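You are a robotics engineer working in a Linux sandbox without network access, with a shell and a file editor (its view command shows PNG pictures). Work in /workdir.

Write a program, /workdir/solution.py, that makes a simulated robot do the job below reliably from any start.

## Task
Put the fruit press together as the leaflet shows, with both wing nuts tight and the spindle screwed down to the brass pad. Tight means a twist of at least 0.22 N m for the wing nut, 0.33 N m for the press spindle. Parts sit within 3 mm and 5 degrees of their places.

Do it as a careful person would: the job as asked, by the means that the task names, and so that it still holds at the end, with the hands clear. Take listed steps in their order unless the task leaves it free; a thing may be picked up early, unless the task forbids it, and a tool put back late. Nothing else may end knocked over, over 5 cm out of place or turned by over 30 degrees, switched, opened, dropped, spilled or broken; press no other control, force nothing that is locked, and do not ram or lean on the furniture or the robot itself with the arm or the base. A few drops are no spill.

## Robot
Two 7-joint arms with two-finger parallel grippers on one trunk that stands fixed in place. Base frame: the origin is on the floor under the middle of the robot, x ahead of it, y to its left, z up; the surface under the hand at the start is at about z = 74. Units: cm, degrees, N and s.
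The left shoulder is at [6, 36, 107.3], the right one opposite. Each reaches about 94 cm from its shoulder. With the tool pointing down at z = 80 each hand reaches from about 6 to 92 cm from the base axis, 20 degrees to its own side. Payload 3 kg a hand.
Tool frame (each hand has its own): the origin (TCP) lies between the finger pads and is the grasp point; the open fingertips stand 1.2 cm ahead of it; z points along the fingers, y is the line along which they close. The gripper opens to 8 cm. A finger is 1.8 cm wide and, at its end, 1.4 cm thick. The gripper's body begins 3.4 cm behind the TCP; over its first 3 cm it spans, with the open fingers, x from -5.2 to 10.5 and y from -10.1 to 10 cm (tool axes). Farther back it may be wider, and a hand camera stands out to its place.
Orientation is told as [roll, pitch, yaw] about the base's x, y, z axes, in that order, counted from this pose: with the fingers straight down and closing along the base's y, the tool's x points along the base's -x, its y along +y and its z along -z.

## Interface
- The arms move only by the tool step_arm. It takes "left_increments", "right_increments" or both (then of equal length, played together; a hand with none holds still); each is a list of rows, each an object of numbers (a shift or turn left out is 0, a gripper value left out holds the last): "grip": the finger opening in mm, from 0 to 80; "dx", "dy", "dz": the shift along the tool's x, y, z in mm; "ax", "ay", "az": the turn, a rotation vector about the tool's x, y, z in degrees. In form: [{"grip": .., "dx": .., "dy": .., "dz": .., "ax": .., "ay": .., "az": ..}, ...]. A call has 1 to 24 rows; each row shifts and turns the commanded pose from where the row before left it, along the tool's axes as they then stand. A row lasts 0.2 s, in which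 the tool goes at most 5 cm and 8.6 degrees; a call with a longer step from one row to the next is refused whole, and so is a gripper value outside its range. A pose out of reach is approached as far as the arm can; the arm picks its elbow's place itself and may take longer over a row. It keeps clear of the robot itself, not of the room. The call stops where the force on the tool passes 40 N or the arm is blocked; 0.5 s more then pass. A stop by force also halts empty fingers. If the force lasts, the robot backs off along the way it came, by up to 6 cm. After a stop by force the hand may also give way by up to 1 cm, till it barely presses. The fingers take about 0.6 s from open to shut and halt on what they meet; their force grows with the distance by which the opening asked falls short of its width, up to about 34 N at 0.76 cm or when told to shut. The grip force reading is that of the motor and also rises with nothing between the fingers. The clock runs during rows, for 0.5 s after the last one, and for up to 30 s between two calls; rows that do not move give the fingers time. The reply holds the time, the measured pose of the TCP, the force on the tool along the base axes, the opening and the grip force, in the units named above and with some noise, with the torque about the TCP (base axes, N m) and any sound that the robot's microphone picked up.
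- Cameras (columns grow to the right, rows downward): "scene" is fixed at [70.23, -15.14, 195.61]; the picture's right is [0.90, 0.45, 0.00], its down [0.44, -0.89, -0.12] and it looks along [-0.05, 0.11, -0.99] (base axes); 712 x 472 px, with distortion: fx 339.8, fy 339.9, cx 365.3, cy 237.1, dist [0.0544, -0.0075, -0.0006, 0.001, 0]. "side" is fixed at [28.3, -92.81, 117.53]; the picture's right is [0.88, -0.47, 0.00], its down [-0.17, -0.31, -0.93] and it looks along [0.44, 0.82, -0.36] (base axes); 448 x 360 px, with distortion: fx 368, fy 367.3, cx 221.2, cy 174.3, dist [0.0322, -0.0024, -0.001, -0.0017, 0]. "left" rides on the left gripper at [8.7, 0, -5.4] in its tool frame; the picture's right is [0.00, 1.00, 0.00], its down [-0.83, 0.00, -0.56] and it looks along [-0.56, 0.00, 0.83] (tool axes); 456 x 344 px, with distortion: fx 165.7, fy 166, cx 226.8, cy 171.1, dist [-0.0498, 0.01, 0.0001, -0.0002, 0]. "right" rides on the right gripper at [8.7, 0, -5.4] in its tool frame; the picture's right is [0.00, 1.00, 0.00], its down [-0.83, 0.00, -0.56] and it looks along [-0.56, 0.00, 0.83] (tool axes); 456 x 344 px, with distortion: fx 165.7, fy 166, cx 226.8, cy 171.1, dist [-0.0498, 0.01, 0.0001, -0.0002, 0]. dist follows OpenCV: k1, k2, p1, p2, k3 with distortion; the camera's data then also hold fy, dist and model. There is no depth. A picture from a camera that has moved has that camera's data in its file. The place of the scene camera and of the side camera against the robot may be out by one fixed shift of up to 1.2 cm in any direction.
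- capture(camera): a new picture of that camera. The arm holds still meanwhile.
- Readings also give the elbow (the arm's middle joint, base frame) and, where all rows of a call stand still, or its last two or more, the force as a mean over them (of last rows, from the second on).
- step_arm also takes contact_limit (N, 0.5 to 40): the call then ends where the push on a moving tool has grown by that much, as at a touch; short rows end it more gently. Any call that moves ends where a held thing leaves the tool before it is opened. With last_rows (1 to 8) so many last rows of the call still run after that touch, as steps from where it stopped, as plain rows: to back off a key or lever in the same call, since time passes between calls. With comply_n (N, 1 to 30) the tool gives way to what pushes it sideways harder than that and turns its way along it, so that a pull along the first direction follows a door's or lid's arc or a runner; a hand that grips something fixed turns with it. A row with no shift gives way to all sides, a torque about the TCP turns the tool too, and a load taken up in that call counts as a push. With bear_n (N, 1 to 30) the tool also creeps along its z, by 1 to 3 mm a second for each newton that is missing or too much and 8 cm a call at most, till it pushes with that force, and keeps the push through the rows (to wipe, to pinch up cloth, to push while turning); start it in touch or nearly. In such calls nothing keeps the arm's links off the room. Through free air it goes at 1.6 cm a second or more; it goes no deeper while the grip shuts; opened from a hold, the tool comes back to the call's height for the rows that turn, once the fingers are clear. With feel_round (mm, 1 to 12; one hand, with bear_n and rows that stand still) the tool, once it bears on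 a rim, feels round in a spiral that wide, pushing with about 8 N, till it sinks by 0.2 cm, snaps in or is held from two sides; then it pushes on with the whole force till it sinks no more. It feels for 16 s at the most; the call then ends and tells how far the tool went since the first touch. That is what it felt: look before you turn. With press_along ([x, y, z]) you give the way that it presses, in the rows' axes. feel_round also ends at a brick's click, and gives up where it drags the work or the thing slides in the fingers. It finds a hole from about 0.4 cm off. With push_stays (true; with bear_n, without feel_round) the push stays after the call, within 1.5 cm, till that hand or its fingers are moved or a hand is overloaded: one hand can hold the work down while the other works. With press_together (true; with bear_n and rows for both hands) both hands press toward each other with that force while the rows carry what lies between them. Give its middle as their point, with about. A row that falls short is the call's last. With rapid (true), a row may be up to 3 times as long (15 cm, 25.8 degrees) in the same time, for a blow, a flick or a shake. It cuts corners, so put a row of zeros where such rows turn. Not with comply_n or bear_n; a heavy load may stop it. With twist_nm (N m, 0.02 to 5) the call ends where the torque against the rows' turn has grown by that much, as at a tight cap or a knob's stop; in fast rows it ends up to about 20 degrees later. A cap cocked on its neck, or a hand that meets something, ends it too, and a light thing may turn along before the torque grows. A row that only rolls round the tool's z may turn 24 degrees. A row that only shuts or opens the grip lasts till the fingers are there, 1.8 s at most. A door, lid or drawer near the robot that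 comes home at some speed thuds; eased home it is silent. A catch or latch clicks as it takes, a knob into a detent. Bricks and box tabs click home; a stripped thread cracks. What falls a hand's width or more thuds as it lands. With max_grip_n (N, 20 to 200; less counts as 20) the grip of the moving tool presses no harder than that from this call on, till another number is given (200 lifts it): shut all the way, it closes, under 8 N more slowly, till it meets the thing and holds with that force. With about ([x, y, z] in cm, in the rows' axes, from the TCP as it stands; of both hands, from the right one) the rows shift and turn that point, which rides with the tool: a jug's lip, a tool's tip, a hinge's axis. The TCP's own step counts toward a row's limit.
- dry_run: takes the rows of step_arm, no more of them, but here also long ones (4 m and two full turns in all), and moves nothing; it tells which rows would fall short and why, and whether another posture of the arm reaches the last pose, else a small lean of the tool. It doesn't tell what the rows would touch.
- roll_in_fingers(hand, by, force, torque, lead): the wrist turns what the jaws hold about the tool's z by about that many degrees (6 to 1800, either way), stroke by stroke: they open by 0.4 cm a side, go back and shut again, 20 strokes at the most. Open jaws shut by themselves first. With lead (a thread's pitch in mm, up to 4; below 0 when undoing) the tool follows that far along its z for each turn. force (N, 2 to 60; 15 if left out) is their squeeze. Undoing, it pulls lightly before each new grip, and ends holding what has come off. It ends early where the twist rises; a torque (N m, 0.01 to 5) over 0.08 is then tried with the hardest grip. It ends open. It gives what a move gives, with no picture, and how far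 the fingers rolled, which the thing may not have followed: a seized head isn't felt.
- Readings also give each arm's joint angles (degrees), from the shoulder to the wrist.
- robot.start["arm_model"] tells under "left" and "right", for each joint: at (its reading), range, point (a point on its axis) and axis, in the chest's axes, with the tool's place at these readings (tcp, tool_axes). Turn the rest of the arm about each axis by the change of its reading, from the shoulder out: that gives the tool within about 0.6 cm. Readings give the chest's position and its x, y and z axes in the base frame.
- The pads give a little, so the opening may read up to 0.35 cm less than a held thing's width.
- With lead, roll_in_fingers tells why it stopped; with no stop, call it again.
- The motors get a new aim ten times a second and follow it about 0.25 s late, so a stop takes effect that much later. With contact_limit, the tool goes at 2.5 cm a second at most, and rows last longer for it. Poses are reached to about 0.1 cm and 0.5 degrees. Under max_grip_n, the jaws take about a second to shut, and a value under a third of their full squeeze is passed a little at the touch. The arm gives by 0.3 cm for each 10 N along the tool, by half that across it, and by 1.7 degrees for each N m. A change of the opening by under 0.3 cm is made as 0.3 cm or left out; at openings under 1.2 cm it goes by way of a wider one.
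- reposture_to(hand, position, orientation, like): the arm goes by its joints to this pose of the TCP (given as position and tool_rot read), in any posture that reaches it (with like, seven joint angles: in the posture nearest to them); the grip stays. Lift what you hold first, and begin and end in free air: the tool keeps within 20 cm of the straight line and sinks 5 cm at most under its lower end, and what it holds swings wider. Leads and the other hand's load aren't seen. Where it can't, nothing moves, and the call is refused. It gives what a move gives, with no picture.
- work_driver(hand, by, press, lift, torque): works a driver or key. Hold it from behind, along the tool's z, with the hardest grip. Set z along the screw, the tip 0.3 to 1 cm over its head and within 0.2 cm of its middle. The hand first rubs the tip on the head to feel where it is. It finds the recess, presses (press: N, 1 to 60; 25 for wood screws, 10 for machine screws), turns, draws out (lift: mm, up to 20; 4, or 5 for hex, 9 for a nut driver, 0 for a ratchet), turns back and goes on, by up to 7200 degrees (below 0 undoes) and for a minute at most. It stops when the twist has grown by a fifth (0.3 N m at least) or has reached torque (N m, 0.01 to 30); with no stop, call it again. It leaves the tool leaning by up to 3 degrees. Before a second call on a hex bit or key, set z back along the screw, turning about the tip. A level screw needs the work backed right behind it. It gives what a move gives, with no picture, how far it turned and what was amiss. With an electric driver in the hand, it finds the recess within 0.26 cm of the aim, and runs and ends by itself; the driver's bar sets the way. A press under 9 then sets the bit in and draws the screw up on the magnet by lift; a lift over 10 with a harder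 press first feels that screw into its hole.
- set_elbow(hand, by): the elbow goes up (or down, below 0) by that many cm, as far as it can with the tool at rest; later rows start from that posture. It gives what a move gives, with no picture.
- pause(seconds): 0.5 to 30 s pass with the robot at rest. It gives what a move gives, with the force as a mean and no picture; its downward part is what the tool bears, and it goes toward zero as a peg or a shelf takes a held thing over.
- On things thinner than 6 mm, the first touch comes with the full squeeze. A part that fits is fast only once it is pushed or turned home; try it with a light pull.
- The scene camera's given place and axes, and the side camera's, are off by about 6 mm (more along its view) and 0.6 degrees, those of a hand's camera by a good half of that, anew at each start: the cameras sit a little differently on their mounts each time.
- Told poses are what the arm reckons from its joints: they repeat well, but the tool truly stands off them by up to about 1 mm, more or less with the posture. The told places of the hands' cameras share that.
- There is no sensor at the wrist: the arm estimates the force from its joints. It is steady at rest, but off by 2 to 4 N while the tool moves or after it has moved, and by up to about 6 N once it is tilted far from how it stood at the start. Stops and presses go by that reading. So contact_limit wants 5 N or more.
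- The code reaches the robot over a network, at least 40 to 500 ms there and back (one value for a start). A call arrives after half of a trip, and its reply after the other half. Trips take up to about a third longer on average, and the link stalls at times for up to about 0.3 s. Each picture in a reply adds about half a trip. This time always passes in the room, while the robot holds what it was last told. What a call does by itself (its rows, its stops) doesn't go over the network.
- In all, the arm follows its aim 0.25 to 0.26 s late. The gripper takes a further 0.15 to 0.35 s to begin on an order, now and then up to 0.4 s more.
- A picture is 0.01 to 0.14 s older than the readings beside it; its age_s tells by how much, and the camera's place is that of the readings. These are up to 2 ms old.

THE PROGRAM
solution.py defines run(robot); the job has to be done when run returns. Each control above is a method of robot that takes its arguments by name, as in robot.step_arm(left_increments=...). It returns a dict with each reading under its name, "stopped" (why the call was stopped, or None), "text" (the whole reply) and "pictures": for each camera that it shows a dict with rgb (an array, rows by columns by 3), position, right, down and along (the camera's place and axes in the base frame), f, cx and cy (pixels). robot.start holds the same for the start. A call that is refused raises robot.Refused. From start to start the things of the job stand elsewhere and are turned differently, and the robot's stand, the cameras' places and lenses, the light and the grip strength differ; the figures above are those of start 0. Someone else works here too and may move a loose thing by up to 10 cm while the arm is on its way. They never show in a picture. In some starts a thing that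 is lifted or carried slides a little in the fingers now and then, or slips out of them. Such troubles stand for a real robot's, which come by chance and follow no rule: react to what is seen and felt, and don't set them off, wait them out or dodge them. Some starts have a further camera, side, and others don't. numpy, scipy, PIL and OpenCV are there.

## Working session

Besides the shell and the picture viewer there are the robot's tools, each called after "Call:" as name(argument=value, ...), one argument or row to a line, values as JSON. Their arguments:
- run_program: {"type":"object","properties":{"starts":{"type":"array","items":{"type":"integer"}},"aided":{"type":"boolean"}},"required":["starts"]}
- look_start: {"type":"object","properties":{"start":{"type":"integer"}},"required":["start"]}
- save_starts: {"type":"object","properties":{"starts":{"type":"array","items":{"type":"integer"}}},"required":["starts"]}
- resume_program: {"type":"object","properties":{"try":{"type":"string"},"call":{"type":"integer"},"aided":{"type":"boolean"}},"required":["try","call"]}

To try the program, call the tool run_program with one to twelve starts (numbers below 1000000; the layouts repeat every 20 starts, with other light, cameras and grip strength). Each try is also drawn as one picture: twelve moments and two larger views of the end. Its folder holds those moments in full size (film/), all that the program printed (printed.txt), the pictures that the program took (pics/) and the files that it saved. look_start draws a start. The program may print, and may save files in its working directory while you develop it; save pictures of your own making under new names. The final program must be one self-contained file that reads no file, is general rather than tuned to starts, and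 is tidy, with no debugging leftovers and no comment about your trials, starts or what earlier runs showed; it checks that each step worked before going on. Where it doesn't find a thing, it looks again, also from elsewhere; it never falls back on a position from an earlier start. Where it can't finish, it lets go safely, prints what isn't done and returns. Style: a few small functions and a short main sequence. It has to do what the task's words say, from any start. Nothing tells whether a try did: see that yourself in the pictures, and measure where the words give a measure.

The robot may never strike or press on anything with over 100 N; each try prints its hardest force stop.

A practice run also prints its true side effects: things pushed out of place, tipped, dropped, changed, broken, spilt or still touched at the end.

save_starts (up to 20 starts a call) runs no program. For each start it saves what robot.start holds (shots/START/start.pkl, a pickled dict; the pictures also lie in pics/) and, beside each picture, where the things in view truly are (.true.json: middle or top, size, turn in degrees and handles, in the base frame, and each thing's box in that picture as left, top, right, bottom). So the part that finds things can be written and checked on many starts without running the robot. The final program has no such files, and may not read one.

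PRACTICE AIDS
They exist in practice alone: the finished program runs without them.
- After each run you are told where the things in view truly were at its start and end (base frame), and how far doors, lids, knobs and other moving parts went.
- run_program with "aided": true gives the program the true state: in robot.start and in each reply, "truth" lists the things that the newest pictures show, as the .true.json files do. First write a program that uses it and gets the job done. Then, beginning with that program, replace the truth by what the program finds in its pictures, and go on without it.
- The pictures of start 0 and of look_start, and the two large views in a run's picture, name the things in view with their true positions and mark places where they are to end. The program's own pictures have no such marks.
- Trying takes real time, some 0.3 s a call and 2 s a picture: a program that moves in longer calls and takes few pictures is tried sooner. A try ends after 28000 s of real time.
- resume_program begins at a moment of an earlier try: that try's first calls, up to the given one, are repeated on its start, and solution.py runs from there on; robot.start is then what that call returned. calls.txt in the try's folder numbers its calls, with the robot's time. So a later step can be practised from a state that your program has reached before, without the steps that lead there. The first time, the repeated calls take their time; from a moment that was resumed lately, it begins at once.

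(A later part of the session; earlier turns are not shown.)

```bash
cd /workdir && cat src/d_bench.py
```

```text
# ---------------------------------------------------------------- the bench and what is on it

class Thing:
    """A thing's shape and looks, and where it is: on the table, on another thing (its base) or, when askew, anyhow."""

    def __init__(self, name, shape, tone, period=0, twin=np.eye(4)):
        self.name, self.shape, self.tone, self.period, self.twin = name, shape, tone, period, twin
        self.marks, self.rests = MARKS.get(name), [LYING, np.eye(4)] if shape is SPINDLE else [np.eye(4)]
        self.base, self.local, self.height, self.depth = None, None, TABLE, 0
        self.sure, self.askew, self.seats = False, False, []

    @property
    def pose(self):
        return self.base.pose @ self.local if self.base else self.local

    @property
    def middle(self):
        return carry(self.pose, self.shape.middle)

    @property
    def rest(self):
        return self.rests[0] if self.local is None else self.rest_like(self.pose)

    def rest_like(self, pose):
        """Of its ways of resting on the table, the one nearest to a pose."""
        return min(self.rests, key=lambda rest: abs(lean(rest) - lean(pose)))

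    def spotted(self, plan, handicap=0):
        """Its best pose in a plan, and the score. Its edges tell in which way it rests."""
        yaws = {"leaflet": range(-30, 31, 3), "pan": [0]}.get(self.name, range(0, self.period or 1, 5))
        if self.shape is not SPINDLE:
            return next(plan.peaks(self.marks, yaws, handicap, 1))
        found = []
        for rest, marks in zip(self.rests, (LYING_MARKS, self.marks)):
            for place, score in plan.peaks(marks, yaws, handicap, 4):
                supports = sorted(fit(self.shape, place @ rest, [view], reach=4, pivot=place)[1] for view in plan.views if score > 0.4)
                print("   rest", six(place), round(score, 2), np.array(supports[-3:]))  # dev
                found.append(((place @ rest, score), score + sum(supports[-2:] + 2 * supports[-1:]) / 2))
        return best(found)[0]

    def guesses(self, pose):
        """Poses round about one that colours alone have given."""
        doubt, rest = {"pan": (4,), "nut": (10, 20, 30, 45), "spindle": (5,)}.get(self.name, ()), self.rest_like(pose)
        return [shift(x, y) @ pose @ inv(rest) @ frame(yaw=yaw) @ rest
                for x, y in ((0, 0), (0.6, 0), (-0.6, 0), (0, 0.6), (0, -0.6)) for yaw in (0, *doubt, *np.negative(doubt))]

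    def put(self, pose, base=None):
        self.base, self.local = base, inv(base.pose) @ pose if base else pose

    def attach(self, base, seat, depth):
        self.base, self.local, self.height, self.depth, self.askew = base, seat, base.height + seat[2, 3], depth, False

    def lay(self, pose, askew=False):
        self.base, self.local, self.height, self.depth, self.askew = None, pose, pose[2, 3], 3 * askew, askew

    def lose(self, spot):
        self.lay(shift(*spot, TABLE) @ self.rest, askew=True)

    def loosen(self):
        """From now on it may or may not be in the seat that it had."""
        self.seats = [(self.base, self.local, self.depth)] if self.base else []
        if self.base:
            self.lay(self.pose, askew=True)

    def settle(self, pose):
        """Takes a pose for one of the seats that the thing may be in, or for its rest on the table, if it is near enough."""
        rest = self.rest_like(pose)
        pose = min((pose, pose @ self.twin), key=lambda pose: lean(pose @ inv(rest)))
        for base, seat, depth in self.seats:
            local, wobbly = inv(base.pose) @ pose, self.shape in (STAVE, SPINDLE)
            if lean(local) < (7 if wobbly else 4) and apart(local, seat) < 0.5:
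                return self.attach(base, shift(*(seat - local)[:3, 3]) @ local if wobbly else seat, depth)
        self.seats = []
        resting = pose @ inv(rest)
        if lean(resting) < (8 if self.shape in (SPINDLE, NUT, PAD) else 4) and abs(resting[2, 3] - TABLE) < 0.4:
            return self.lay(up(level(resting), TABLE - resting[2, 3]) @ rest)
        return self.lay(unrolled(pose) if self.shape is PAD else pose, askew=True)


def gaps(bodies, obstacles, limit=1.5):
    """The gaps under the limit between any of the bodies and any of the obstacles."""
    found = [limit]
    for (a, a_pose), (b, b_pose) in itertools.product(bodies, obstacles):
        gap = limit
        for shape, points in ((a, carry(inv(a_pose) @ b_pose, b.skin)), (b, carry(inv(b_pose) @ a_pose, a.skin))):
            near = points[((points > shape.low - limit) & (points < shape.high + limit)).all(1)]
            if not len(near):
                break
            gap = min(gap, shape.distance(near).min())
        found.append(gap)
    return np.array(found)


class Bench:
    def __init__(self, robot):
        self.arms = self.left, self.right = Arm(robot, "left"), Arm(robot, "right")
        self.scene = View(robot.start["pictures"].get("scene") or robot.capture(camera="scene")["pictures"]["scene"])
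        self.pan, self.ring = Thing("pan", PAN, "red", 180), Thing("ring", RING, "dark", 180)
        self.rack, self.block = Thing("rack", RACK, "pale", 180), Thing("block", BLOCK, "pale", 90)
        self.hoop, self.bar = Thing("hoop", HOOP, "red"), Thing("bar", BAR, "red", 180, twin=frame((0, 0, 1.6), roll=180))
        self.ram, self.pad = Thing("ram", RAM, "oak"), Thing("pad", PAD, "brass", twin=frame((0, 0, 1.52), roll=180))
        self.spindle = Thing("spindle", SPINDLE, "dark", 360, twin=frame(yaw=180))
        self.nuts = [Thing("nut", NUT, "steel", 180) for _ in RODS]
        self.staves = [Thing("stave", STAVE, "oak", 180, twin=frame((0, 0, 10), roll=180)) for _ in SLOTS]
        self.leaflet, self.top = Thing("leaflet", LEAFLET, "tinted"), None
        self.things = [self.pan, self.ring, self.rack, self.hoop, self.bar, self.ram, self.pad, self.block, self.spindle,
                       self.leaflet, *self.nuts, *self.staves]

    def others(self, *but):
        return [(thing.shape, thing.pose) for thing in self.things if thing.local is not None and thing not in but]

    def near(self, pose, *but):
        return [(shape, place) for shape, place in self.others(*but) if apart(place, pose) < 24 and shape is not LEAFLET]

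    def inside(self, spots):
        """How far spots lie within the stretch of the table that the parts stood on."""
        return -(spots[..., :2] @ self.top[:, :2].T + self.top[:, 2]).max(-1)

    def outline_top(self):
        parts = [carry(pose, shape.skin)[:, :2] for shape, pose in self.others(self.leaflet, *self.nuts)]
        self.top = ConvexHull(np.vstack(parts)).equations

    def nearer(self, thing):
        return self.left if thing.local is not None and thing.middle[1] > 0 else self.right

    # -------- moving about

    def headroom(self, arm, poses, margin):
        """How far these poses have to be raised for the hand and its load to pass over everything."""
        tops = np.full((160, 240), TABLE, np.float32)

        def cells(points):
            return tuple(np.clip(points[:, :2] + (0, 120), 0, (159, 239)).astype(int).T)

        for shape, pose in self.others(arm.load):
            points = carry(pose, shape.skin)
            np.maximum.at(tops, cells(points), points[:, 2])
        tops = cv2.dilate(tops, np.ones((5, 5)))
        body = [PALM.skin, fingers(arm.opening).skin] + ([carry(arm.held, arm.load.shape.skin)] if arm.load else [])
        points = np.vstack([carry(pose, np.vstack(body)) for pose in poses])
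        return max(0.0, (tops[cells(points)] + margin - points[:, 2]).max())

    def route(self, arm, start, end):
        low = min(start[2, 3], end[2, 3])
        ends = [up(pose, low - pose[2, 3]) for pose in (start, end)]
        height = low + self.headroom(arm, [ends[0], *arm.path(*ends, pace=2.5)], 1.5)
        return [arm.within_reach(up(pose, height - pose[2, 3]), 0.3) if height > pose[2, 3] else pose for pose in (start, end)]

    def call(self, arm):
        """Takes the other arm out of the way."""
        other = self.right if arm is self.left else self.left
        if other.busy:
            self.park(other)
        arm.busy = True

    def cross(self, arm, end, grip=None):
        """Goes up, and over everything to above a pose."""
        self.call(arm)
        arm.raise_elbow()
        arm.go(*self.route(arm, arm.aim, end), grip=grip, pace=3 if arm.load else 4.5)
        arm.raise_elbow()

    def travel(self, arm, end, grip=None):
        self.cross(arm, end, grip)
        if apart(arm.aim, end) > 0.2:
            arm.go(end, pace=2.5)

    def park(self, arm):
        home = tool((34, 46 * arm.sign, TABLE + 31))
        arm.busy = False
        arm.raise_elbow()
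        arm.go(*self.route(arm, arm.aim, home), home)
        arm.raise_elbow()

    def view(self, arm, at, distance, yaw, pitch):
        """Takes a picture of a point; the yaw counts from the way that the arm reaches out."""
        target = frame(at, arm.azimuth(shift(*at)))
        hand = tool((0, 0, 0), yaw, pitch)
        hand = shift(*-carry(hand @ MOUNT, (0, 0, distance))) @ hand
        tilted = [target @ frame(pitch=-tilt) @ hand for tilt in range(0, 46, 3)]
        pose = next((pose for pose in tilted if arm.stretch(pose) < -2.5), tilted[-1])
        self.travel(arm, arm.within_reach(up(pose, self.headroom(arm, [pose], 2.0))))
        return arm.look()

    # -------- finding things

    def overview(self, arm, wander=0):
        """Pictures of the arm's half of the table, from high above."""
        views = []
        for x, y, pitch in ((52, 44, 20), (72, 42, 12), (70, 12, 12), (52, 12, 20)):
            self.travel(arm, arm.within_reach(tool((x + wander, arm.sign * y + wander, TABLE + 31), 0, pitch)), grip=8)
            views.append(arm.look())
        return views

    def spot(self, thing, plan, avoid=(), least=0.5):
        """Sets a thing's place from a plan, clear of the other things. Tells whether it was found."""
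        close = [self.block] if thing is self.spindle else self.riders(thing)
        covered = [carry(pose, shape.skin) for shape, pose in self.others(thing, *close)]
        if thing is not self.leaflet and self.leaflet.local is not None:
            covered.append(carry(self.leaflet.pose, np.mgrid[-1:40, -28:28, :1].reshape(3, -1).T))
        gap = cKDTree(np.vstack([np.zeros((1, 3)), *covered, *avoid])[:, :2]).query(plan.cells, distance_upper_bound=2)[0]
        remote = 0 if self.top is None else np.clip(-8 - self.inside(plan.cells), 0, 15)
        pose, score = thing.spotted(plan, 9 * (gap < 1.2) + 0.025 * remote)
        print("spot", thing.name, six(pose), round(score, 2))  # dev
        least /= 2 if thing is self.pan and self.ring.base else 1
        if score > least:
            if thing.local is not None and thing.period < 360:
                turn = 0 if thing is self.pan else wrap(heading(pose) - heading(thing.pose), thing.period or 360)
                pose = frame(pose[:3, 3], heading(thing.pose) + turn)
            thing.put(pose)
            thing.height = pose[2, 3]
        return score > least

    def riders(self, thing):
        return [rider for other in self.things if other.base is thing for rider in (other, *self.riders(other))]

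    def turn_pan(self, views):
        """Finds the way that the rods stand, which the pan's colour does not show."""
        def clearness(pose):
            return np.concatenate([view.match(POSTS, pose, 2, ())[3] for view in views]).mean()

        rim = fit(RIM, self.pan.pose, views, (1.5, 1.5, 0.04, 0, 0, 0))[0]
        self.pan.put(max((rim @ frame(yaw=yaw) for yaw in range(-88, 92, 4)), key=clearness))

    def survey(self):
        views = []
        for wander in (0, 6, -6):
            views += self.overview(self.right, wander) + self.overview(self.left, wander)
            plan = Plan(views, (64, 0), (44, 70))
            missing = [thing.name for thing in self.things[:8] if not self.spot(thing, plan)]
            if not missing:
                break
        else:
            raise Setback("not found: " + ", ".join(missing))
        self.spot(self.leaflet, Plan([*views, self.scene], self.pan.pose[:2, 3] + (33, 0), (26, 48)), least=0.2)
        self.outline_top()
        for stave, slot in zip(self.staves, SLOTS):
            stave.attach(self.rack, slot, 2.0)
        for thing in (self.spindle, *self.nuts):
            self.spot(thing, plan)
        self.turn_pan(views)
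        for thing in (self.pan, self.rack):
            thing.put(fit(self.whole(thing), thing.pose, views, reach=4)[0])
        self.find(self.spindle)
        self.spindle.sure = False
        self.outline_top()

    def whole(self, thing, *but):
        """The shape of a thing with all that it carries."""
        parts = [thing] + [rider for rider in self.riders(thing) if rider not in but]
        return joined([(part.shape, inv(thing.pose) @ part.pose) for part in parts]) if len(parts) > 1 else thing.shape

    def calibrate(self, arm, thing):
        """Finds how the camera sits on its mount, from views all round a thing."""
        self.find(thing)
        at = carry(thing.pose, (0, 0, 2))
        views = [self.view(arm, at, *spec) for spec in ((19, 0, 30), (15, 70 * arm.sign, 0), (14, 0, -15), (15, -100 * arm.sign, 0))]
        guess = up(thing.pose, TABLE - thing.pose[2, 3])
        pose, support = fit(thing.shape, guess, views, reach=8, others=self.near(guess, thing), calibrate=True)
        print("calibrate", six(pose), support, offset(np.eye(4), arm.skew))  # dev
        if support < 0.65:
            for v in views: snapshot(v, [(thing.shape, pose)], "cal")  # dev
            arm.skew = np.eye(4)
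            raise Setback(f"the views of the {thing.name} do not agree")
        thing.put(pose)
        arm.calibrated = True

    def measure(self, thing, views, reach, load=None, guesses=()):
        """The place of a thing, with all that it carries, by views that have to show enough of its edges."""
        def result(guess, spread):
            return fit(shape, up(guess, thing.height - guess[2, 3]), views, spread, reach, others,
                       pivot=level(guess @ inv(thing.rest) if rolls else guess))

        shape, others = self.whole(thing), self.near(thing.pose, thing, *self.riders(thing)) + ([load] if load else [])
        seated, rolls = thing.askew and thing.seats, thing.rest is LYING and not thing.askew
        height, turn = 0.04 if views[0].arm.calibrated else 0.6, bool(thing.period) * (1.5 if thing is self.ring and thing.base else 10)
        spread = (0.2, 0.2, 0.04, 0, 0, 2) if seated else (1.5, 1.5, height, 4 * rolls, 0, turn)
        pose, support = best(result(guess, spread) for guess in (thing.pose, *guesses))
        if seated:
            leaning = best(result(thing.pose @ frame(roll=roll), (0.3, 0.3, 0.04, 3, 3, 6)) for roll in (0, 4, -4)[:1 if support > 0.6 else 3])
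            if outdoes(shape, leaning[0], pose, views[0], others):
                pose, support = leaning
        print("  sight", thing.name, offset(thing.pose, pose), round(support, 2))  # dev
        if support < (0.3 if load or thing.askew or self.riders(thing) else 0.45):
            snapshot(views[0], [(shape, pose)], "lost")  # dev
            raise Setback(f"the {thing.name} is not where it was")
        return unrolled(pose) if rolls else pose

    def sight(self, thing, views, reach=5, load=None, guesses=()):
        """Corrects the place of a thing. Tells how far off it was."""
        before, pose = thing.pose, self.measure(thing, views, reach, load, guesses)
        thing.put(pose, thing.base)
        return apart(pose, before)

    def inspect(self, arm, thing):
        """Has a close look at the place of a thing. Tells whether it is there."""
        before = thing.pose
        at = carry(before @ inv(thing.rest), (0, 0, 1.5))
        views = [self.view(arm, at, 13 if thing in self.nuts else 24 if thing in (self.pan, self.rack) else 18, 0, 30)]
        if thing in (self.pan, self.spindle):
            views.append(self.view(arm, at + (0, 0, 7 if thing is self.pan else 2), 24 if thing is self.pan else 20, 30 * arm.sign, -10))
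        if not self.spot(thing, Plan(views, at, 20)) or apart(thing.pose, before) > 4:
            return False
        if thing is self.pan:
            self.turn_pan(views)
        try:
            self.sight(thing, views, 6, guesses=[before, *thing.guesses(thing.pose)])
        except Setback:
            return False
        return True

    def find(self, thing):
        """Looks for a thing where it was last seen, then round about, and then all over the table."""
        while thing.base:
            thing = thing.base
        plan, decoys, last = None, [], thing.local
        for arms in ((), (), [self.nearer(thing)], (), self.arms, (), (), self.arms[::-1], ()):
            if thing.sure or not thing.marks:
                break
            if arms:
                plan = Plan([view for arm in arms for view in self.overview(arm)], (64, 0), (44, 70))
            if arms or plan and thing.local is None:
                self.spot(thing, plan, decoys)
            if thing.local is not None:
                before = thing.pose
                thing.sure = self.inspect(self.nearer(thing), thing)
                if not thing.sure and thing.shape in (NUT, SPINDLE) and apart(thing.pose, before) < 4:
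                    decoys.append(carry(before @ inv(thing.rest_like(before)), rounds(0.5, 1.5)[:, :3]))
                    thing.local = None
        if not thing.sure:
            if thing.name in PINCHES and last is not None:
                thing.lay(last, askew=True)
            raise Setback(f"the {thing.name} is not to be seen in its place")

    def locate(self, thing, views, middle, guesses):
        """The pose near a point, however it leans, that the views bear out best, and its score."""
        shape, others = thing.shape, self.near(shift(*middle), thing)
        alike = [(other.shape, other.pose) for other in self.things
                 if other.tone == thing.tone and other is not thing and other.local is not None]
        cloud = Cloud(views, shape, thing.tone, others, alike, middle)

        def rated(guess):
            pose, support = fit(shape, guess, views, (0.6, 0.6, 0.6, 8, 8, 8), 4, others, pivot=guess @ shift(*shape.middle))
            gap = min(gaps([(shape, pose)], others).min(), carry(pose, shape.skin)[:, 2].min() - TABLE)
            sunk = max(0, -gap) * (abs(pose[2, 2]) < 0.9)
            print("    cand", six(pose @ shift(*shape.middle)), round(support, 2), round(cloud.scores(pose[None])[0], 2), round(sunk, 2))  # dev
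            return up(pose, min(sunk, 0.3)), support + 0.4 * cloud.scores(pose[None])[0] - 0.2 * max(0, sunk - 0.3, 2 * gap - 1)

        if thing.marks:
            guesses = [*guesses, *thing.guesses(thing.spotted(Plan(views, middle, 18))[0])[:9]]
        pose, score = best(map(rated, [*guesses, *cloud.candidates(65 if thing in (self.ring, self.hoop) else 180, 6)]))
        if score and thing in self.nuts:
            spot = (*carry(pose, shape.middle)[:2], TABLE + 0.88)
            sideways = [frame(spot, yaw, pitch, 90) @ shift(z=-0.8) for yaw in range(0, 360, 30) for pitch in (0, 20, -20)]
            pose, score = best([(pose, score), *map(rated, sideways)])
        if score and thing in self.staves:
            flat = unrolled(pose) if abs(pose[2, 2]) < 0.9 else pose
            pose, score = best([(pose, score)] + [rated(up(flat @ frame(yaw=turn), -0.2)) for turn in (0, 45, 90, 135)])
            pose, score = best([(pose, score)] + [rated(pose @ shift(z=along)) for along in (-1.6, -0.8, 0.8, 1.6)])
        return pose, score

    def search(self, thing):
        """Looks from all sides for a thing that may lie anyhow: where it was last, then round about. Tells whether it is found."""
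        arm = self.nearer(thing)
        last, seats = np.r_[thing.middle[:2], TABLE + 3], [base.pose @ seat for base, seat, _ in thing.seats]
        around = [last + polar(22, angle) for angle in range(0, 360, 60)]
        for at in [last] + [at for at in around if self.inside(at) > -10]:
            views = [self.view(arm, at, 27, yaw * arm.sign, pitch) for yaw, pitch in ((60, 0), (-20, 30), (-130, 0))]
            pose, score = self.locate(thing, views, at, [seat for seat in seats if apart(seat, shift(*at)) < 20])
            keep_search(self, thing, views, at, score, pose)  # dev
            if score > 0.5 and self.inside(pose[:3, 3]) > -14:
                thing.lay(pose, askew=True)
                views += [self.view(arm, thing.middle, 16, yaw * arm.sign, pitch) for yaw, pitch in ((-150, 10), (-45, -10), (40, 20))]
                pose, score = self.locate(thing, views, thing.middle, [pose])
                keep_search(self, thing, views, thing.middle, score, pose)  # dev
                if score > 0.65:
                    thing.settle(pose)
                    thing.sure = not thing.marks
                    return True
        thing.lay(shift(*last[:2], TABLE) @ thing.rest)
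        return False

    def free_places(self, thing, rests):
        """Poses for a thing on the roomiest stretches of the table, in any of those ways of resting."""
        spots, places = np.mgrid[24:104:2, -70:70:2, TABLE + 2.5:TABLE + 3].reshape(3, -1).T, []
        room = np.min([shape.distance(carry(inv(pose), spots)) for shape, pose in self.others(thing)]
                      + [2 + self.inside(spots)], axis=0)
        rests = [shift(*-carry(rest, thing.shape.middle)[:2]) @ rest for rest in rests]
        need = max(5, 0.85 * norm(carry(rests[0], thing.shape.skin)[:, :2], axis=1).max())
        for _ in range(24):
            if room.max() > need:
                spot = spots[room.argmax()]
                room[norm(spots - spot, axis=1) < 6] = 0
                places += [frame((*spot[:2], TABLE), yaw) @ rest for yaw in range(0, 360, 30) for rest in rests]
        return [place for place in places if gaps([(thing.shape, place)], self.near(place, thing)).min() >= 1.5]
```

```bash
cd /workdir && cat src/e_hands.py
```

```text
# ---------------------------------------------------------------- choosing a grasp

class Grasp(collections.namedtuple("Grasp", "cost pose width play askance", defaults=[0])):
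    """A hand's pose on a thing. Fingers that come askance swivel the thing as they shut."""

    def on(self, pose):
        return pose @ self.pose @ frame(yaw=self.askance) if self.askance else pose @ self.pose


WALL = [frame(yaw=angle) for angle in range(0, 360, 15)]
PINCHES = {
    "stave": [(0.1 * abs(z - 6.5), frame((0, 0, z), yaw), width) for z in (1.2, 3.5, 5, 6.5, 8.8) for yaw, width in ((0, 1.0), (90, 2.4))],
    "ring": [(0, turn @ shift(0, 6.15, 1.0), 2.2) for turn in WALL],
    "hoop": [(0, turn @ shift(0, 6.1, 0.7), 2.1) for turn in WALL],
    "ram": [(0, turn @ shift(z=z), 3.8) for turn in WALL[:12] for z in (6, 9.6)],
    "pad": [(0, turn @ shift(z=0.8), 2.35) for turn in WALL[:12]],
    "bar": [(0.2 * abs(x), frame((x, 0, 0.8), roll=roll), width) for x in (-6, -3, 0, 3, 6) for roll, width in ((0, 3.2), (90, 1.6))],
    "nut": [(0, shift(z=0.6), 1.7), (0.5, frame((0, 0, 1.39), 90), 4.1), (1, frame((0, 0, 0.8), roll=90), 1.65)],
    "spindle": [(0, shift(z=z), 1.3) for z in (3, 4.8)] + [(1, frame((0, 0, 7.7), 90), 2.35)]
    + [(0.1 * abs(y), frame((0, y, 7.55), roll=90), 1.4) for y in (-3.6, -2.4, 2.4, 3.6)],
}


def turns(pose, step):
    return [pose @ frame(yaw=yaw) for yaw in range(0, 360, step)]


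def wall_grasps(radius, z, width):
    return [Grasp(0.015 * abs(pitch), turn @ tool((0, radius, z + 0.006 * abs(pitch)), yaw, pitch), width, 2.2)
            for turn in WALL for yaw in (0, 180) for pitch in (0, 15, 28, -15)]


def top_grasps(z, width, step, pitches=(0, 15, -15, 28), play=1.6):
    return [Grasp(0.015 * abs(pitch), tool((0, 0, z + 0.006 * abs(pitch)), yaw, pitch), width, play)
            for yaw in range(0, 360, step) for pitch in pitches]


def pinches(thing):
    """Grasps from above, at any slant, for a thing that may lie anyhow."""
    slants = [frame(pitch=pitch) @ frame(yaw=yaw) for pitch in range(0, 360, 10) for yaw in (0, 180)]
    grasps = [(cost, middle @ slant, width) for cost, middle, width in PINCHES[thing.name] for slant in slants]
    askances = (0, 16, -16, 29, -29) if thing.shape is STAVE else (0,)
    return [Grasp(cost + back + 0.01 * lean(thing.pose @ pose @ DOWN) + 0.15 * abs(askance), pose @ shift(z=-back), width,
                  1.3 + 0.04 * abs(askance), askance)
            for cost, pose, width in grasps if lean(thing.pose @ pose @ DOWN) < 44 for back in (0.2, 0.6, 0.9, 1.15) for askance in askances]


def crowding(bench, hand, opening, thing, pose, but=()):
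    """A cost for a hand that holds a thing at that pose: how near it comes to other things and to the table."""
    if carry(hand, fingers(opening).skin)[:, 2].min() < TABLE + 0.08:
        return np.inf
    obstacles, own = [(shape, place) for shape, place in bench.others(thing, *but) if apart(place, hand) < 45], (thing.shape, pose)
    palm = np.r_[gaps([(PALM, hand)], obstacles + [own]), min(1.5, carry(hand, PALM.skin)[:, 2].min() - TABLE)]
    tips = np.r_[gaps([(fingers(opening), hand)], obstacles, 1.0), gaps([(fingers(opening), hand)], [own], 0.2) * 5]
    if min(palm.min() - 0.2, tips.min() - 0.1) < 0:
        return np.inf
    return ((1.5 - palm) ** 2).sum() + ((1.0 - tips) ** 2).sum()


def in_the_way(hand, opening, things):
    return [thing for thing in things if gaps([(PALM, hand), (fingers(opening), hand)], [(thing.shape, thing.pose)]).min() < 0.5]


def hidden(bench, thing, pose, hand):
    """Whether another stave stands between the hand's camera and the foot of a stave."""
    eye, foot = up(hand @ MOUNT, 2)[:3, 3], carry(pose, [(0, 0, 0.5)])
    return any(shape.hides(carry(inv(place), foot), carry(inv(place), eye), 0.3)[0]
               for shape, place in bench.near(pose, thing) if shape is STAVE is thing.shape)


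def strain(arm, hand, rise):
    """A cost for a hand's pose: how near it lies to the ends of the arm's reach and of the wrist's turn."""
    slant, twist = lean(hand @ DOWN), arm.twist(hand)
    if slant > 73 or abs(twist) > 155 or slant > 45 and (hand[2, 0] < 0.65 or not -30 < arm.sign * twist < 120):
        return np.inf
    near, far = sorted((arm.stretch(hand), arm.stretch(up(hand, rise))))
    if far > -0.6:
        return np.inf
    return (0.03 * max(0, far + 5) ** 2 + 0.5 * max(0, -52 - near) + 0.02 * max(0, abs(twist) - 135)
            + abs(twist) * (0.008 if slant > 45 else 0.001) + 0.02 * max(0, slant - 45) + 2 * abs(hand[2, 1]))


def handy(bench, arm, thing, grasps, pose, limit):
    """Whether one of the grasps, on the thing at that pose, stays under the limit in strain and in crowding."""
    return any(strain(arm, pose @ grasp.pose, 12) < limit and crowding(bench, pose @ grasp.pose, grasp.width + 2, thing, pose) < limit
               for grasp in grasps)


def choose(bench, arm, thing, grasps, seats, movable=()):
    """The best grasp and seat: clear of other things, or of as many of the movable ones as may be, and in reach at both ends."""
    def rise(seat):
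        return np.clip(TABLE + ROD_TOP + 1.5 - seat[2, 3], 4, 11 if thing.shape is STAVE else 16)

    order, refusals = itertools.count(), 0
    queue = sorted((grasp.cost + strain(arm, grasp.on(thing.pose), 12), next(order), 0, grasp, None) for grasp in grasps)
    while queue and queue[0][0] < np.inf and refusals < 60:
        cost, _, stage, grasp, seat = heapq.heappop(queue)
        hand = grasp.on(thing.pose) if seat is None else seat @ grasp.pose
        if stage == 0:
            extra = crowding(bench, hand, grasp.width + grasp.play, thing, thing.pose, movable)
            onward = [(extra + 3 * len(in_the_way(hand, grasp.width + grasp.play, movable)), None)] if extra < np.inf else []
        elif stage == 1:
            onward = [(strain(arm, seat @ grasp.pose, rise(seat)), seat) for seat in seats]
        elif stage == 2:
            onward = [(crowding(bench, hand, grasp.width + 1.2, thing, seat) + 0.5 * hidden(bench, thing, up(seat, 2), hand), seat)]
        else:
            bench.call(arm)
            if arm.reaches([up(grasp.on(thing.pose), 12), grasp.on(thing.pose), up(hand, rise(seat)), hand]):
                print("choose", thing.name, round(cost, 2), six(thing.pose @ grasp.pose @ DOWN), six(hand @ DOWN))  # dev
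                return grasp, seat
            onward, refusals = [], refusals + 1
        for extra, seat in onward:
            if extra < np.inf:
                heapq.heappush(queue, (cost + extra, next(order), stage + 1, grasp, seat))
    raise NoWay(f"no way to take the {thing.name} to its place")


# ---------------------------------------------------------------- taking and placing

ASIDE = [(0, 0, 0), (0, 0, 0), (0.15, 0, 0), (-0.15, 0, 0), (0, 0.15, 0), (0, -0.15, 0), (0.35, 0, 0), (-0.35, 0, 0), (0, 0, 0.7), (0, 0, -0.7)]


def beside(arm, goal, aside):
    """A goal shifted along the hand's heading and across it, and turned."""
    return shift(*carry(frame(yaw=heading(arm.pose @ DOWN)), (*aside[:2], 0))) @ goal @ frame(yaw=aside[2])


def over(hand, height):
    """A hand's pose on its way down, with the fingers on either side of what they are to take."""
    way = np.array([0, 0, 1]) - hand[2, 1] * hand[:3, 1]
    return shift(*way * height / norm(way)) @ hand


def take(bench, arm, thing, grasp):
    """Looks twice on the way down, shuts the fingers on the thing and lifts it a little."""
    def sight(height, mark):
        arm.go(up(over(grasp.on(thing.pose), 3), height), pace=2.5)
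        if bench.sight(mark, [arm.look()], reach=4 if mark.askew else 7) > 2:
            raise Setback(f"the {mark.name} has been moved")

    bench.cross(arm, up(over(grasp.on(thing.pose), 3), 6), grip=grasp.width + grasp.play)
    sight(6, thing.base or thing)
    thing.loosen()
    sight(0, thing)
    hand = grasp.on(thing.pose)
    arm.go(over(hand, 1.8), pace=1.5)
    if arm.move(hand, pace=1, contact_limit=12) and apart(arm.pose, hand) > 0.3:
        raise Setback(f"the fingers met something at the {thing.name}")
    arm.grip(0)
    show(arm, "  shut")  # dev
    if not grasp.width - 0.5 < arm.opening < grasp.width + 0.3:
        raise Setback(f"the fingers missed the {thing.name}")
    held = inv(arm.pose) @ hand @ inv(grasp.pose)
    arm.load, arm.held, arm.knocked, thing.local = thing, shift(y=(inv(grasp.pose) - held)[1, 3]) @ held, False, None
    if arm.move(up(arm.aim, max(2.5, thing.depth + 1)), pace=0.5, contact_limit=25):
        raise Setback(f"the {thing.name} does not come free")


def slid(shape, pose, view, others):
    """The pose that fits a load best if it has slid down or swung in the fingers, and its support."""
    sag = inv(view.hand)[:3, 2] * (-1, 0, -1)
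    if shape in (PAD, NUT):
        slides, spread, reach = [shift(*drop * sag) for drop in (0.2, 0.45)], (0.04, 0.05, 0.3, 0.2, 0.25, 0.3), 3
    else:
        slides = [shift(*drop * sag) @ frame(pitch=pitch) for drop in (0, 0.6, 1.2) for pitch in (0, -8, 8, -18, 18)]
        spread, reach = (0.6, 0.08, 0.6, 0.5, 8, 0.5), 6
    return best(fit(shape, view.hand @ slide @ inv(view.hand) @ pose, [view], spread, reach, others, pivot=view.hand) for slide in slides)


def in_hand(bench, arm, view):
    """Corrects how the load lies in the fingers. A slide is believed only where the picture clearly shows it."""
    shape, before = arm.load.shape, view.hand @ arm.held
    others = [(Backdrop(other.solids) if other is shape else other, place) for other, place in bench.near(view.hand)]
    if shape is SPINDLE:
        pose, support = best(fit(shape, before @ frame(yaw=yaw), [view], (0.08, 0.08, 0.08, 0, 0, 3), 6, others) for yaw in (0, 4, -4))
        print("  rolled", offset(before, pose)[5], round(support, 2))  # dev
        before = pose if support > 0.45 else before
    pose, support = fit(shape, before, [view], (0.1, 0.05, 0.04, 0.2, 0.25, 0.3), 3, others, pivot=view.hand)
    print("  held", offset(view.hand, pose @ inv(before) @ view.hand), round(support, 2))  # dev
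    pose = pose if support > 0.4 else before
    if shape is not STAVE or arm.knocked:
        moved, backing = slid(shape, before, view, others)
        gone = support < 0.3 and shape not in (PAD, NUT, STAVE)
        clear = backing > max(0.65, 0 if arm.knocked else support + 0.15) and outdoes(shape, moved, pose, view, others)
        print("  slid?", offset(view.hand, moved @ inv(before) @ view.hand), round(backing, 2), clear or gone and backing > 0.5)  # dev
        if clear or gone and backing > 0.5:
            pose = moved
        elif gone:
            snapshot(view, [(shape, pose)], "slid")  # dev
            raise Setback(f"the {arm.load.name} does not lie in the fingers as it did")
    arm.held = inv(view.hand) @ pose
    return shape, pose


def watch(bench, arm, base, reach):
    """Corrects the places of the load and of its base by a picture. The load hides too much of the pan or block to go by."""
    view = arm.look()
    load = in_hand(bench, arm, view)
    if base is bench.pan:
        if apart(bench.measure(base, [view], reach, load), base.pose) > 1.2:
            raise Setback("the pan has been moved")
    elif base is not bench.block:
        bench.sight(base, [view], reach, load)
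    snapshot(view, [load, (bench.whole(base), base.pose)], "up")  # dev


def line_up(bench, arm, base, seat, height):
    """Brings the load to that height over its seat on the base, by what the camera shows of both."""
    for _ in range(4):
        arm.go(up(base.pose @ seat, height) @ inv(arm.held), pace=2)
        watch(bench, arm, base, 4)
        miss = offset(up(base.pose @ seat, height), arm.pose @ arm.held)
        print("  miss", miss)  # dev
        if norm(miss[:2]) < 0.15 and norm(miss[3:]) < 1:
            break


def lower(bench, arm, goal, entry, end):
    """Lowers the load past the height at which it meets its counterpart, and on to the end. Tells how high it stays."""
    arm.go(up(goal, entry + 0.3) @ inv(arm.held))
    caught = arm.move(up(goal, entry - 0.7 if entry - end > 3 else entry - 0.5) @ inv(arm.held), pace=0.3, contact_limit=8)
    if not caught and entry - end > 3:
        in_hand(bench, arm, arm.look())
        caught = lean(arm.pose @ arm.held) > 2
    if not caught:
        arm.move(up(goal, end) @ inv(arm.held), pace=0.4, contact_limit=10)
    show(arm, "  lowered, %.2f left" % (arm.pose @ arm.held - goal)[2, 3])  # dev
    return (arm.pose @ arm.held - goal)[2, 3]


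def insert(bench, arm, base, seat, entries):
    """Puts the load in its seat on the base; at the heights of the entries it meets its counterpart."""
    thing = arm.load
    thing.seats.append((base, seat, entries[0]))
    bench.cross(arm, up(base.pose @ seat, entries[0] + 0.5) @ inv(arm.held))
    watch(bench, arm, base, 6)
    for entry, next_entry in zip(entries, [*entries[1:], -1.3]):
        for aside in ASIDE:
            line_up(bench, arm, base, seat, entry + 0.4)
            left = lower(bench, arm, beside(arm, base.pose @ seat, aside), entry, next_entry + 0.5)
            if -0.65 < left < (next_entry + 0.7 if next_entry > 0 else min(entry / 2, 0.8)):
                break
            arm.knocked = True
        else:
            raise Setback(f"the {thing.name} does not go in")
    thing.attach(base, seat, entries[0])
    release(arm, 1.25)
    verify(bench, arm, thing)


def release(arm, play):
    """Opens the fingers and draws them back."""
    arm.load = None
    arm.grip(min(8, arm.opening + play))
    arm.go(arm.aim @ shift(z=-4.5), pace=1.5)


def verify(bench, arm, thing):
    """Checks by a picture that a thing has stayed in its seat."""
    view = arm.look()
    pose, support = fit(thing.shape, thing.pose, [view], (0.3, 0.3, 0.3, 3, 3, 3), 4, bench.near(thing.pose, thing))
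    miss = offset(thing.pose, pose)
    print("  stands", miss, round(support, 2))  # dev
    snapshot(view, [(thing.shape, pose)], "stands")  # dev
    if support < 0.35 or norm(miss[:2]) > 0.45 or miss[2] > 0.6 or norm(miss[3:5]) > 6:
        thing.lay(thing.pose, askew=True)
        raise Setback(f"the {thing.name} does not sit in its place")


def set_down(bench, arm, place):
    """Puts the load on the table."""
    thing = arm.load
    bench.cross(arm, up(place, 2) @ inv(arm.held))
    if arm.move(up(place, 2) @ inv(arm.held), pace=0.5, contact_limit=12):
        raise Setback(f"the {thing.name} has met something over the table")
    in_hand(bench, arm, arm.look())
    arm.go(up(place, 0.8) @ inv(arm.held), pace=1)
    arm.move(up(place, -0.3) @ inv(arm.held), pace=0.25, contact_limit=6)
    show(arm, "  set down, %.2f left" % (arm.pose @ arm.held - place)[2, 3])  # dev
    thing.settle(place)
    thing.sure, thing.askew = False, thing.askew or not thing.marks
    release(arm, 1.6)


def move_aside(bench, arm, thing, grasps):
    """Moves a thing, with this arm or else the other, to a free place on the table where this arm can use one of the grasps."""
    places = [place for place in bench.free_places(thing, [thing.rest]) if handy(bench, arm, thing, grasps, place, 0.8)]
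    for helper in sorted(bench.arms, key=lambda helper: helper is not arm):
        try:
            grasp, place = choose(bench, helper, thing, pinches(thing), places)
        except NoWay:
            continue
        take(bench, helper, thing, grasp)
        return set_down(bench, helper, place)
    raise NoWay(f"no way to move the {thing.name}")


def fetch(bench, arm, thing, grasps, base, seats):
    """Takes a thing by a grasp that suits one of the seats on the base, and tells which. If it lies badly, it is moved first."""
    for last in (False, True):
        bench.find(base)
        bench.find(thing)
        try:
            grasp, seat = choose(bench, arm, thing, grasps, [base.pose @ seat for seat in seats])
        except NoWay:
            if last or thing.base or not thing.marks:
                raise
            move_aside(bench, arm, thing, grasps)
        else:
            seat = inv(base.pose) @ seat
            take(bench, arm, thing, grasp)
            return seat


def transfer(bench, arm, thing, grasps, base, seats, entries):
    insert(bench, arm, base, fetch(bench, arm, thing, grasps, base, seats), entries)


def sight_rods(bench, arm):
    """Corrects the pan's place by a look straight down each rod, and gives these views."""
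    bench.find(bench.pan)
    views = []
    for rod in RODS:
        eye = carry(bench.pan.pose @ rod, (0, 0, ROD_TOP + 8.5))
        hands = [frame(eye, arm.azimuth(shift(*eye)) + yaw) @ DOWN @ shift(*-MOUNT[:3, 3]) for yaw in range(0, 360, 30)]
        bench.travel(arm, arm.within_reach(min(hands, key=lambda hand: strain(arm, hand, 2) + 0.002 * abs(arm.twist(hand))), 0.6))
        views.append(arm.look())
    pose, support = fit(TIPS, up(bench.pan.pose, TABLE - bench.pan.pose[2, 3]), views, reach=6)
    print("  rods", offset(bench.pan.pose, pose), round(support, 2))  # dev
    for v in views: snapshot(v, [(TIPS, pose)], "rod")  # dev
    if support < 0.4:
        raise Setback("the rods are not where they were")
    bench.pan.put(pose)
    return views


def off_centre(bench, arm, thing):
    """How far a thing in the pan is from the middle between the rods."""
    bench.sight(thing, sight_rods(bench, arm))
    print("  centre", thing.name, (bench.pan.pose - thing.pose)[:2, 3])  # dev
    return (bench.pan.pose - thing.pose)[:2, 3]
```

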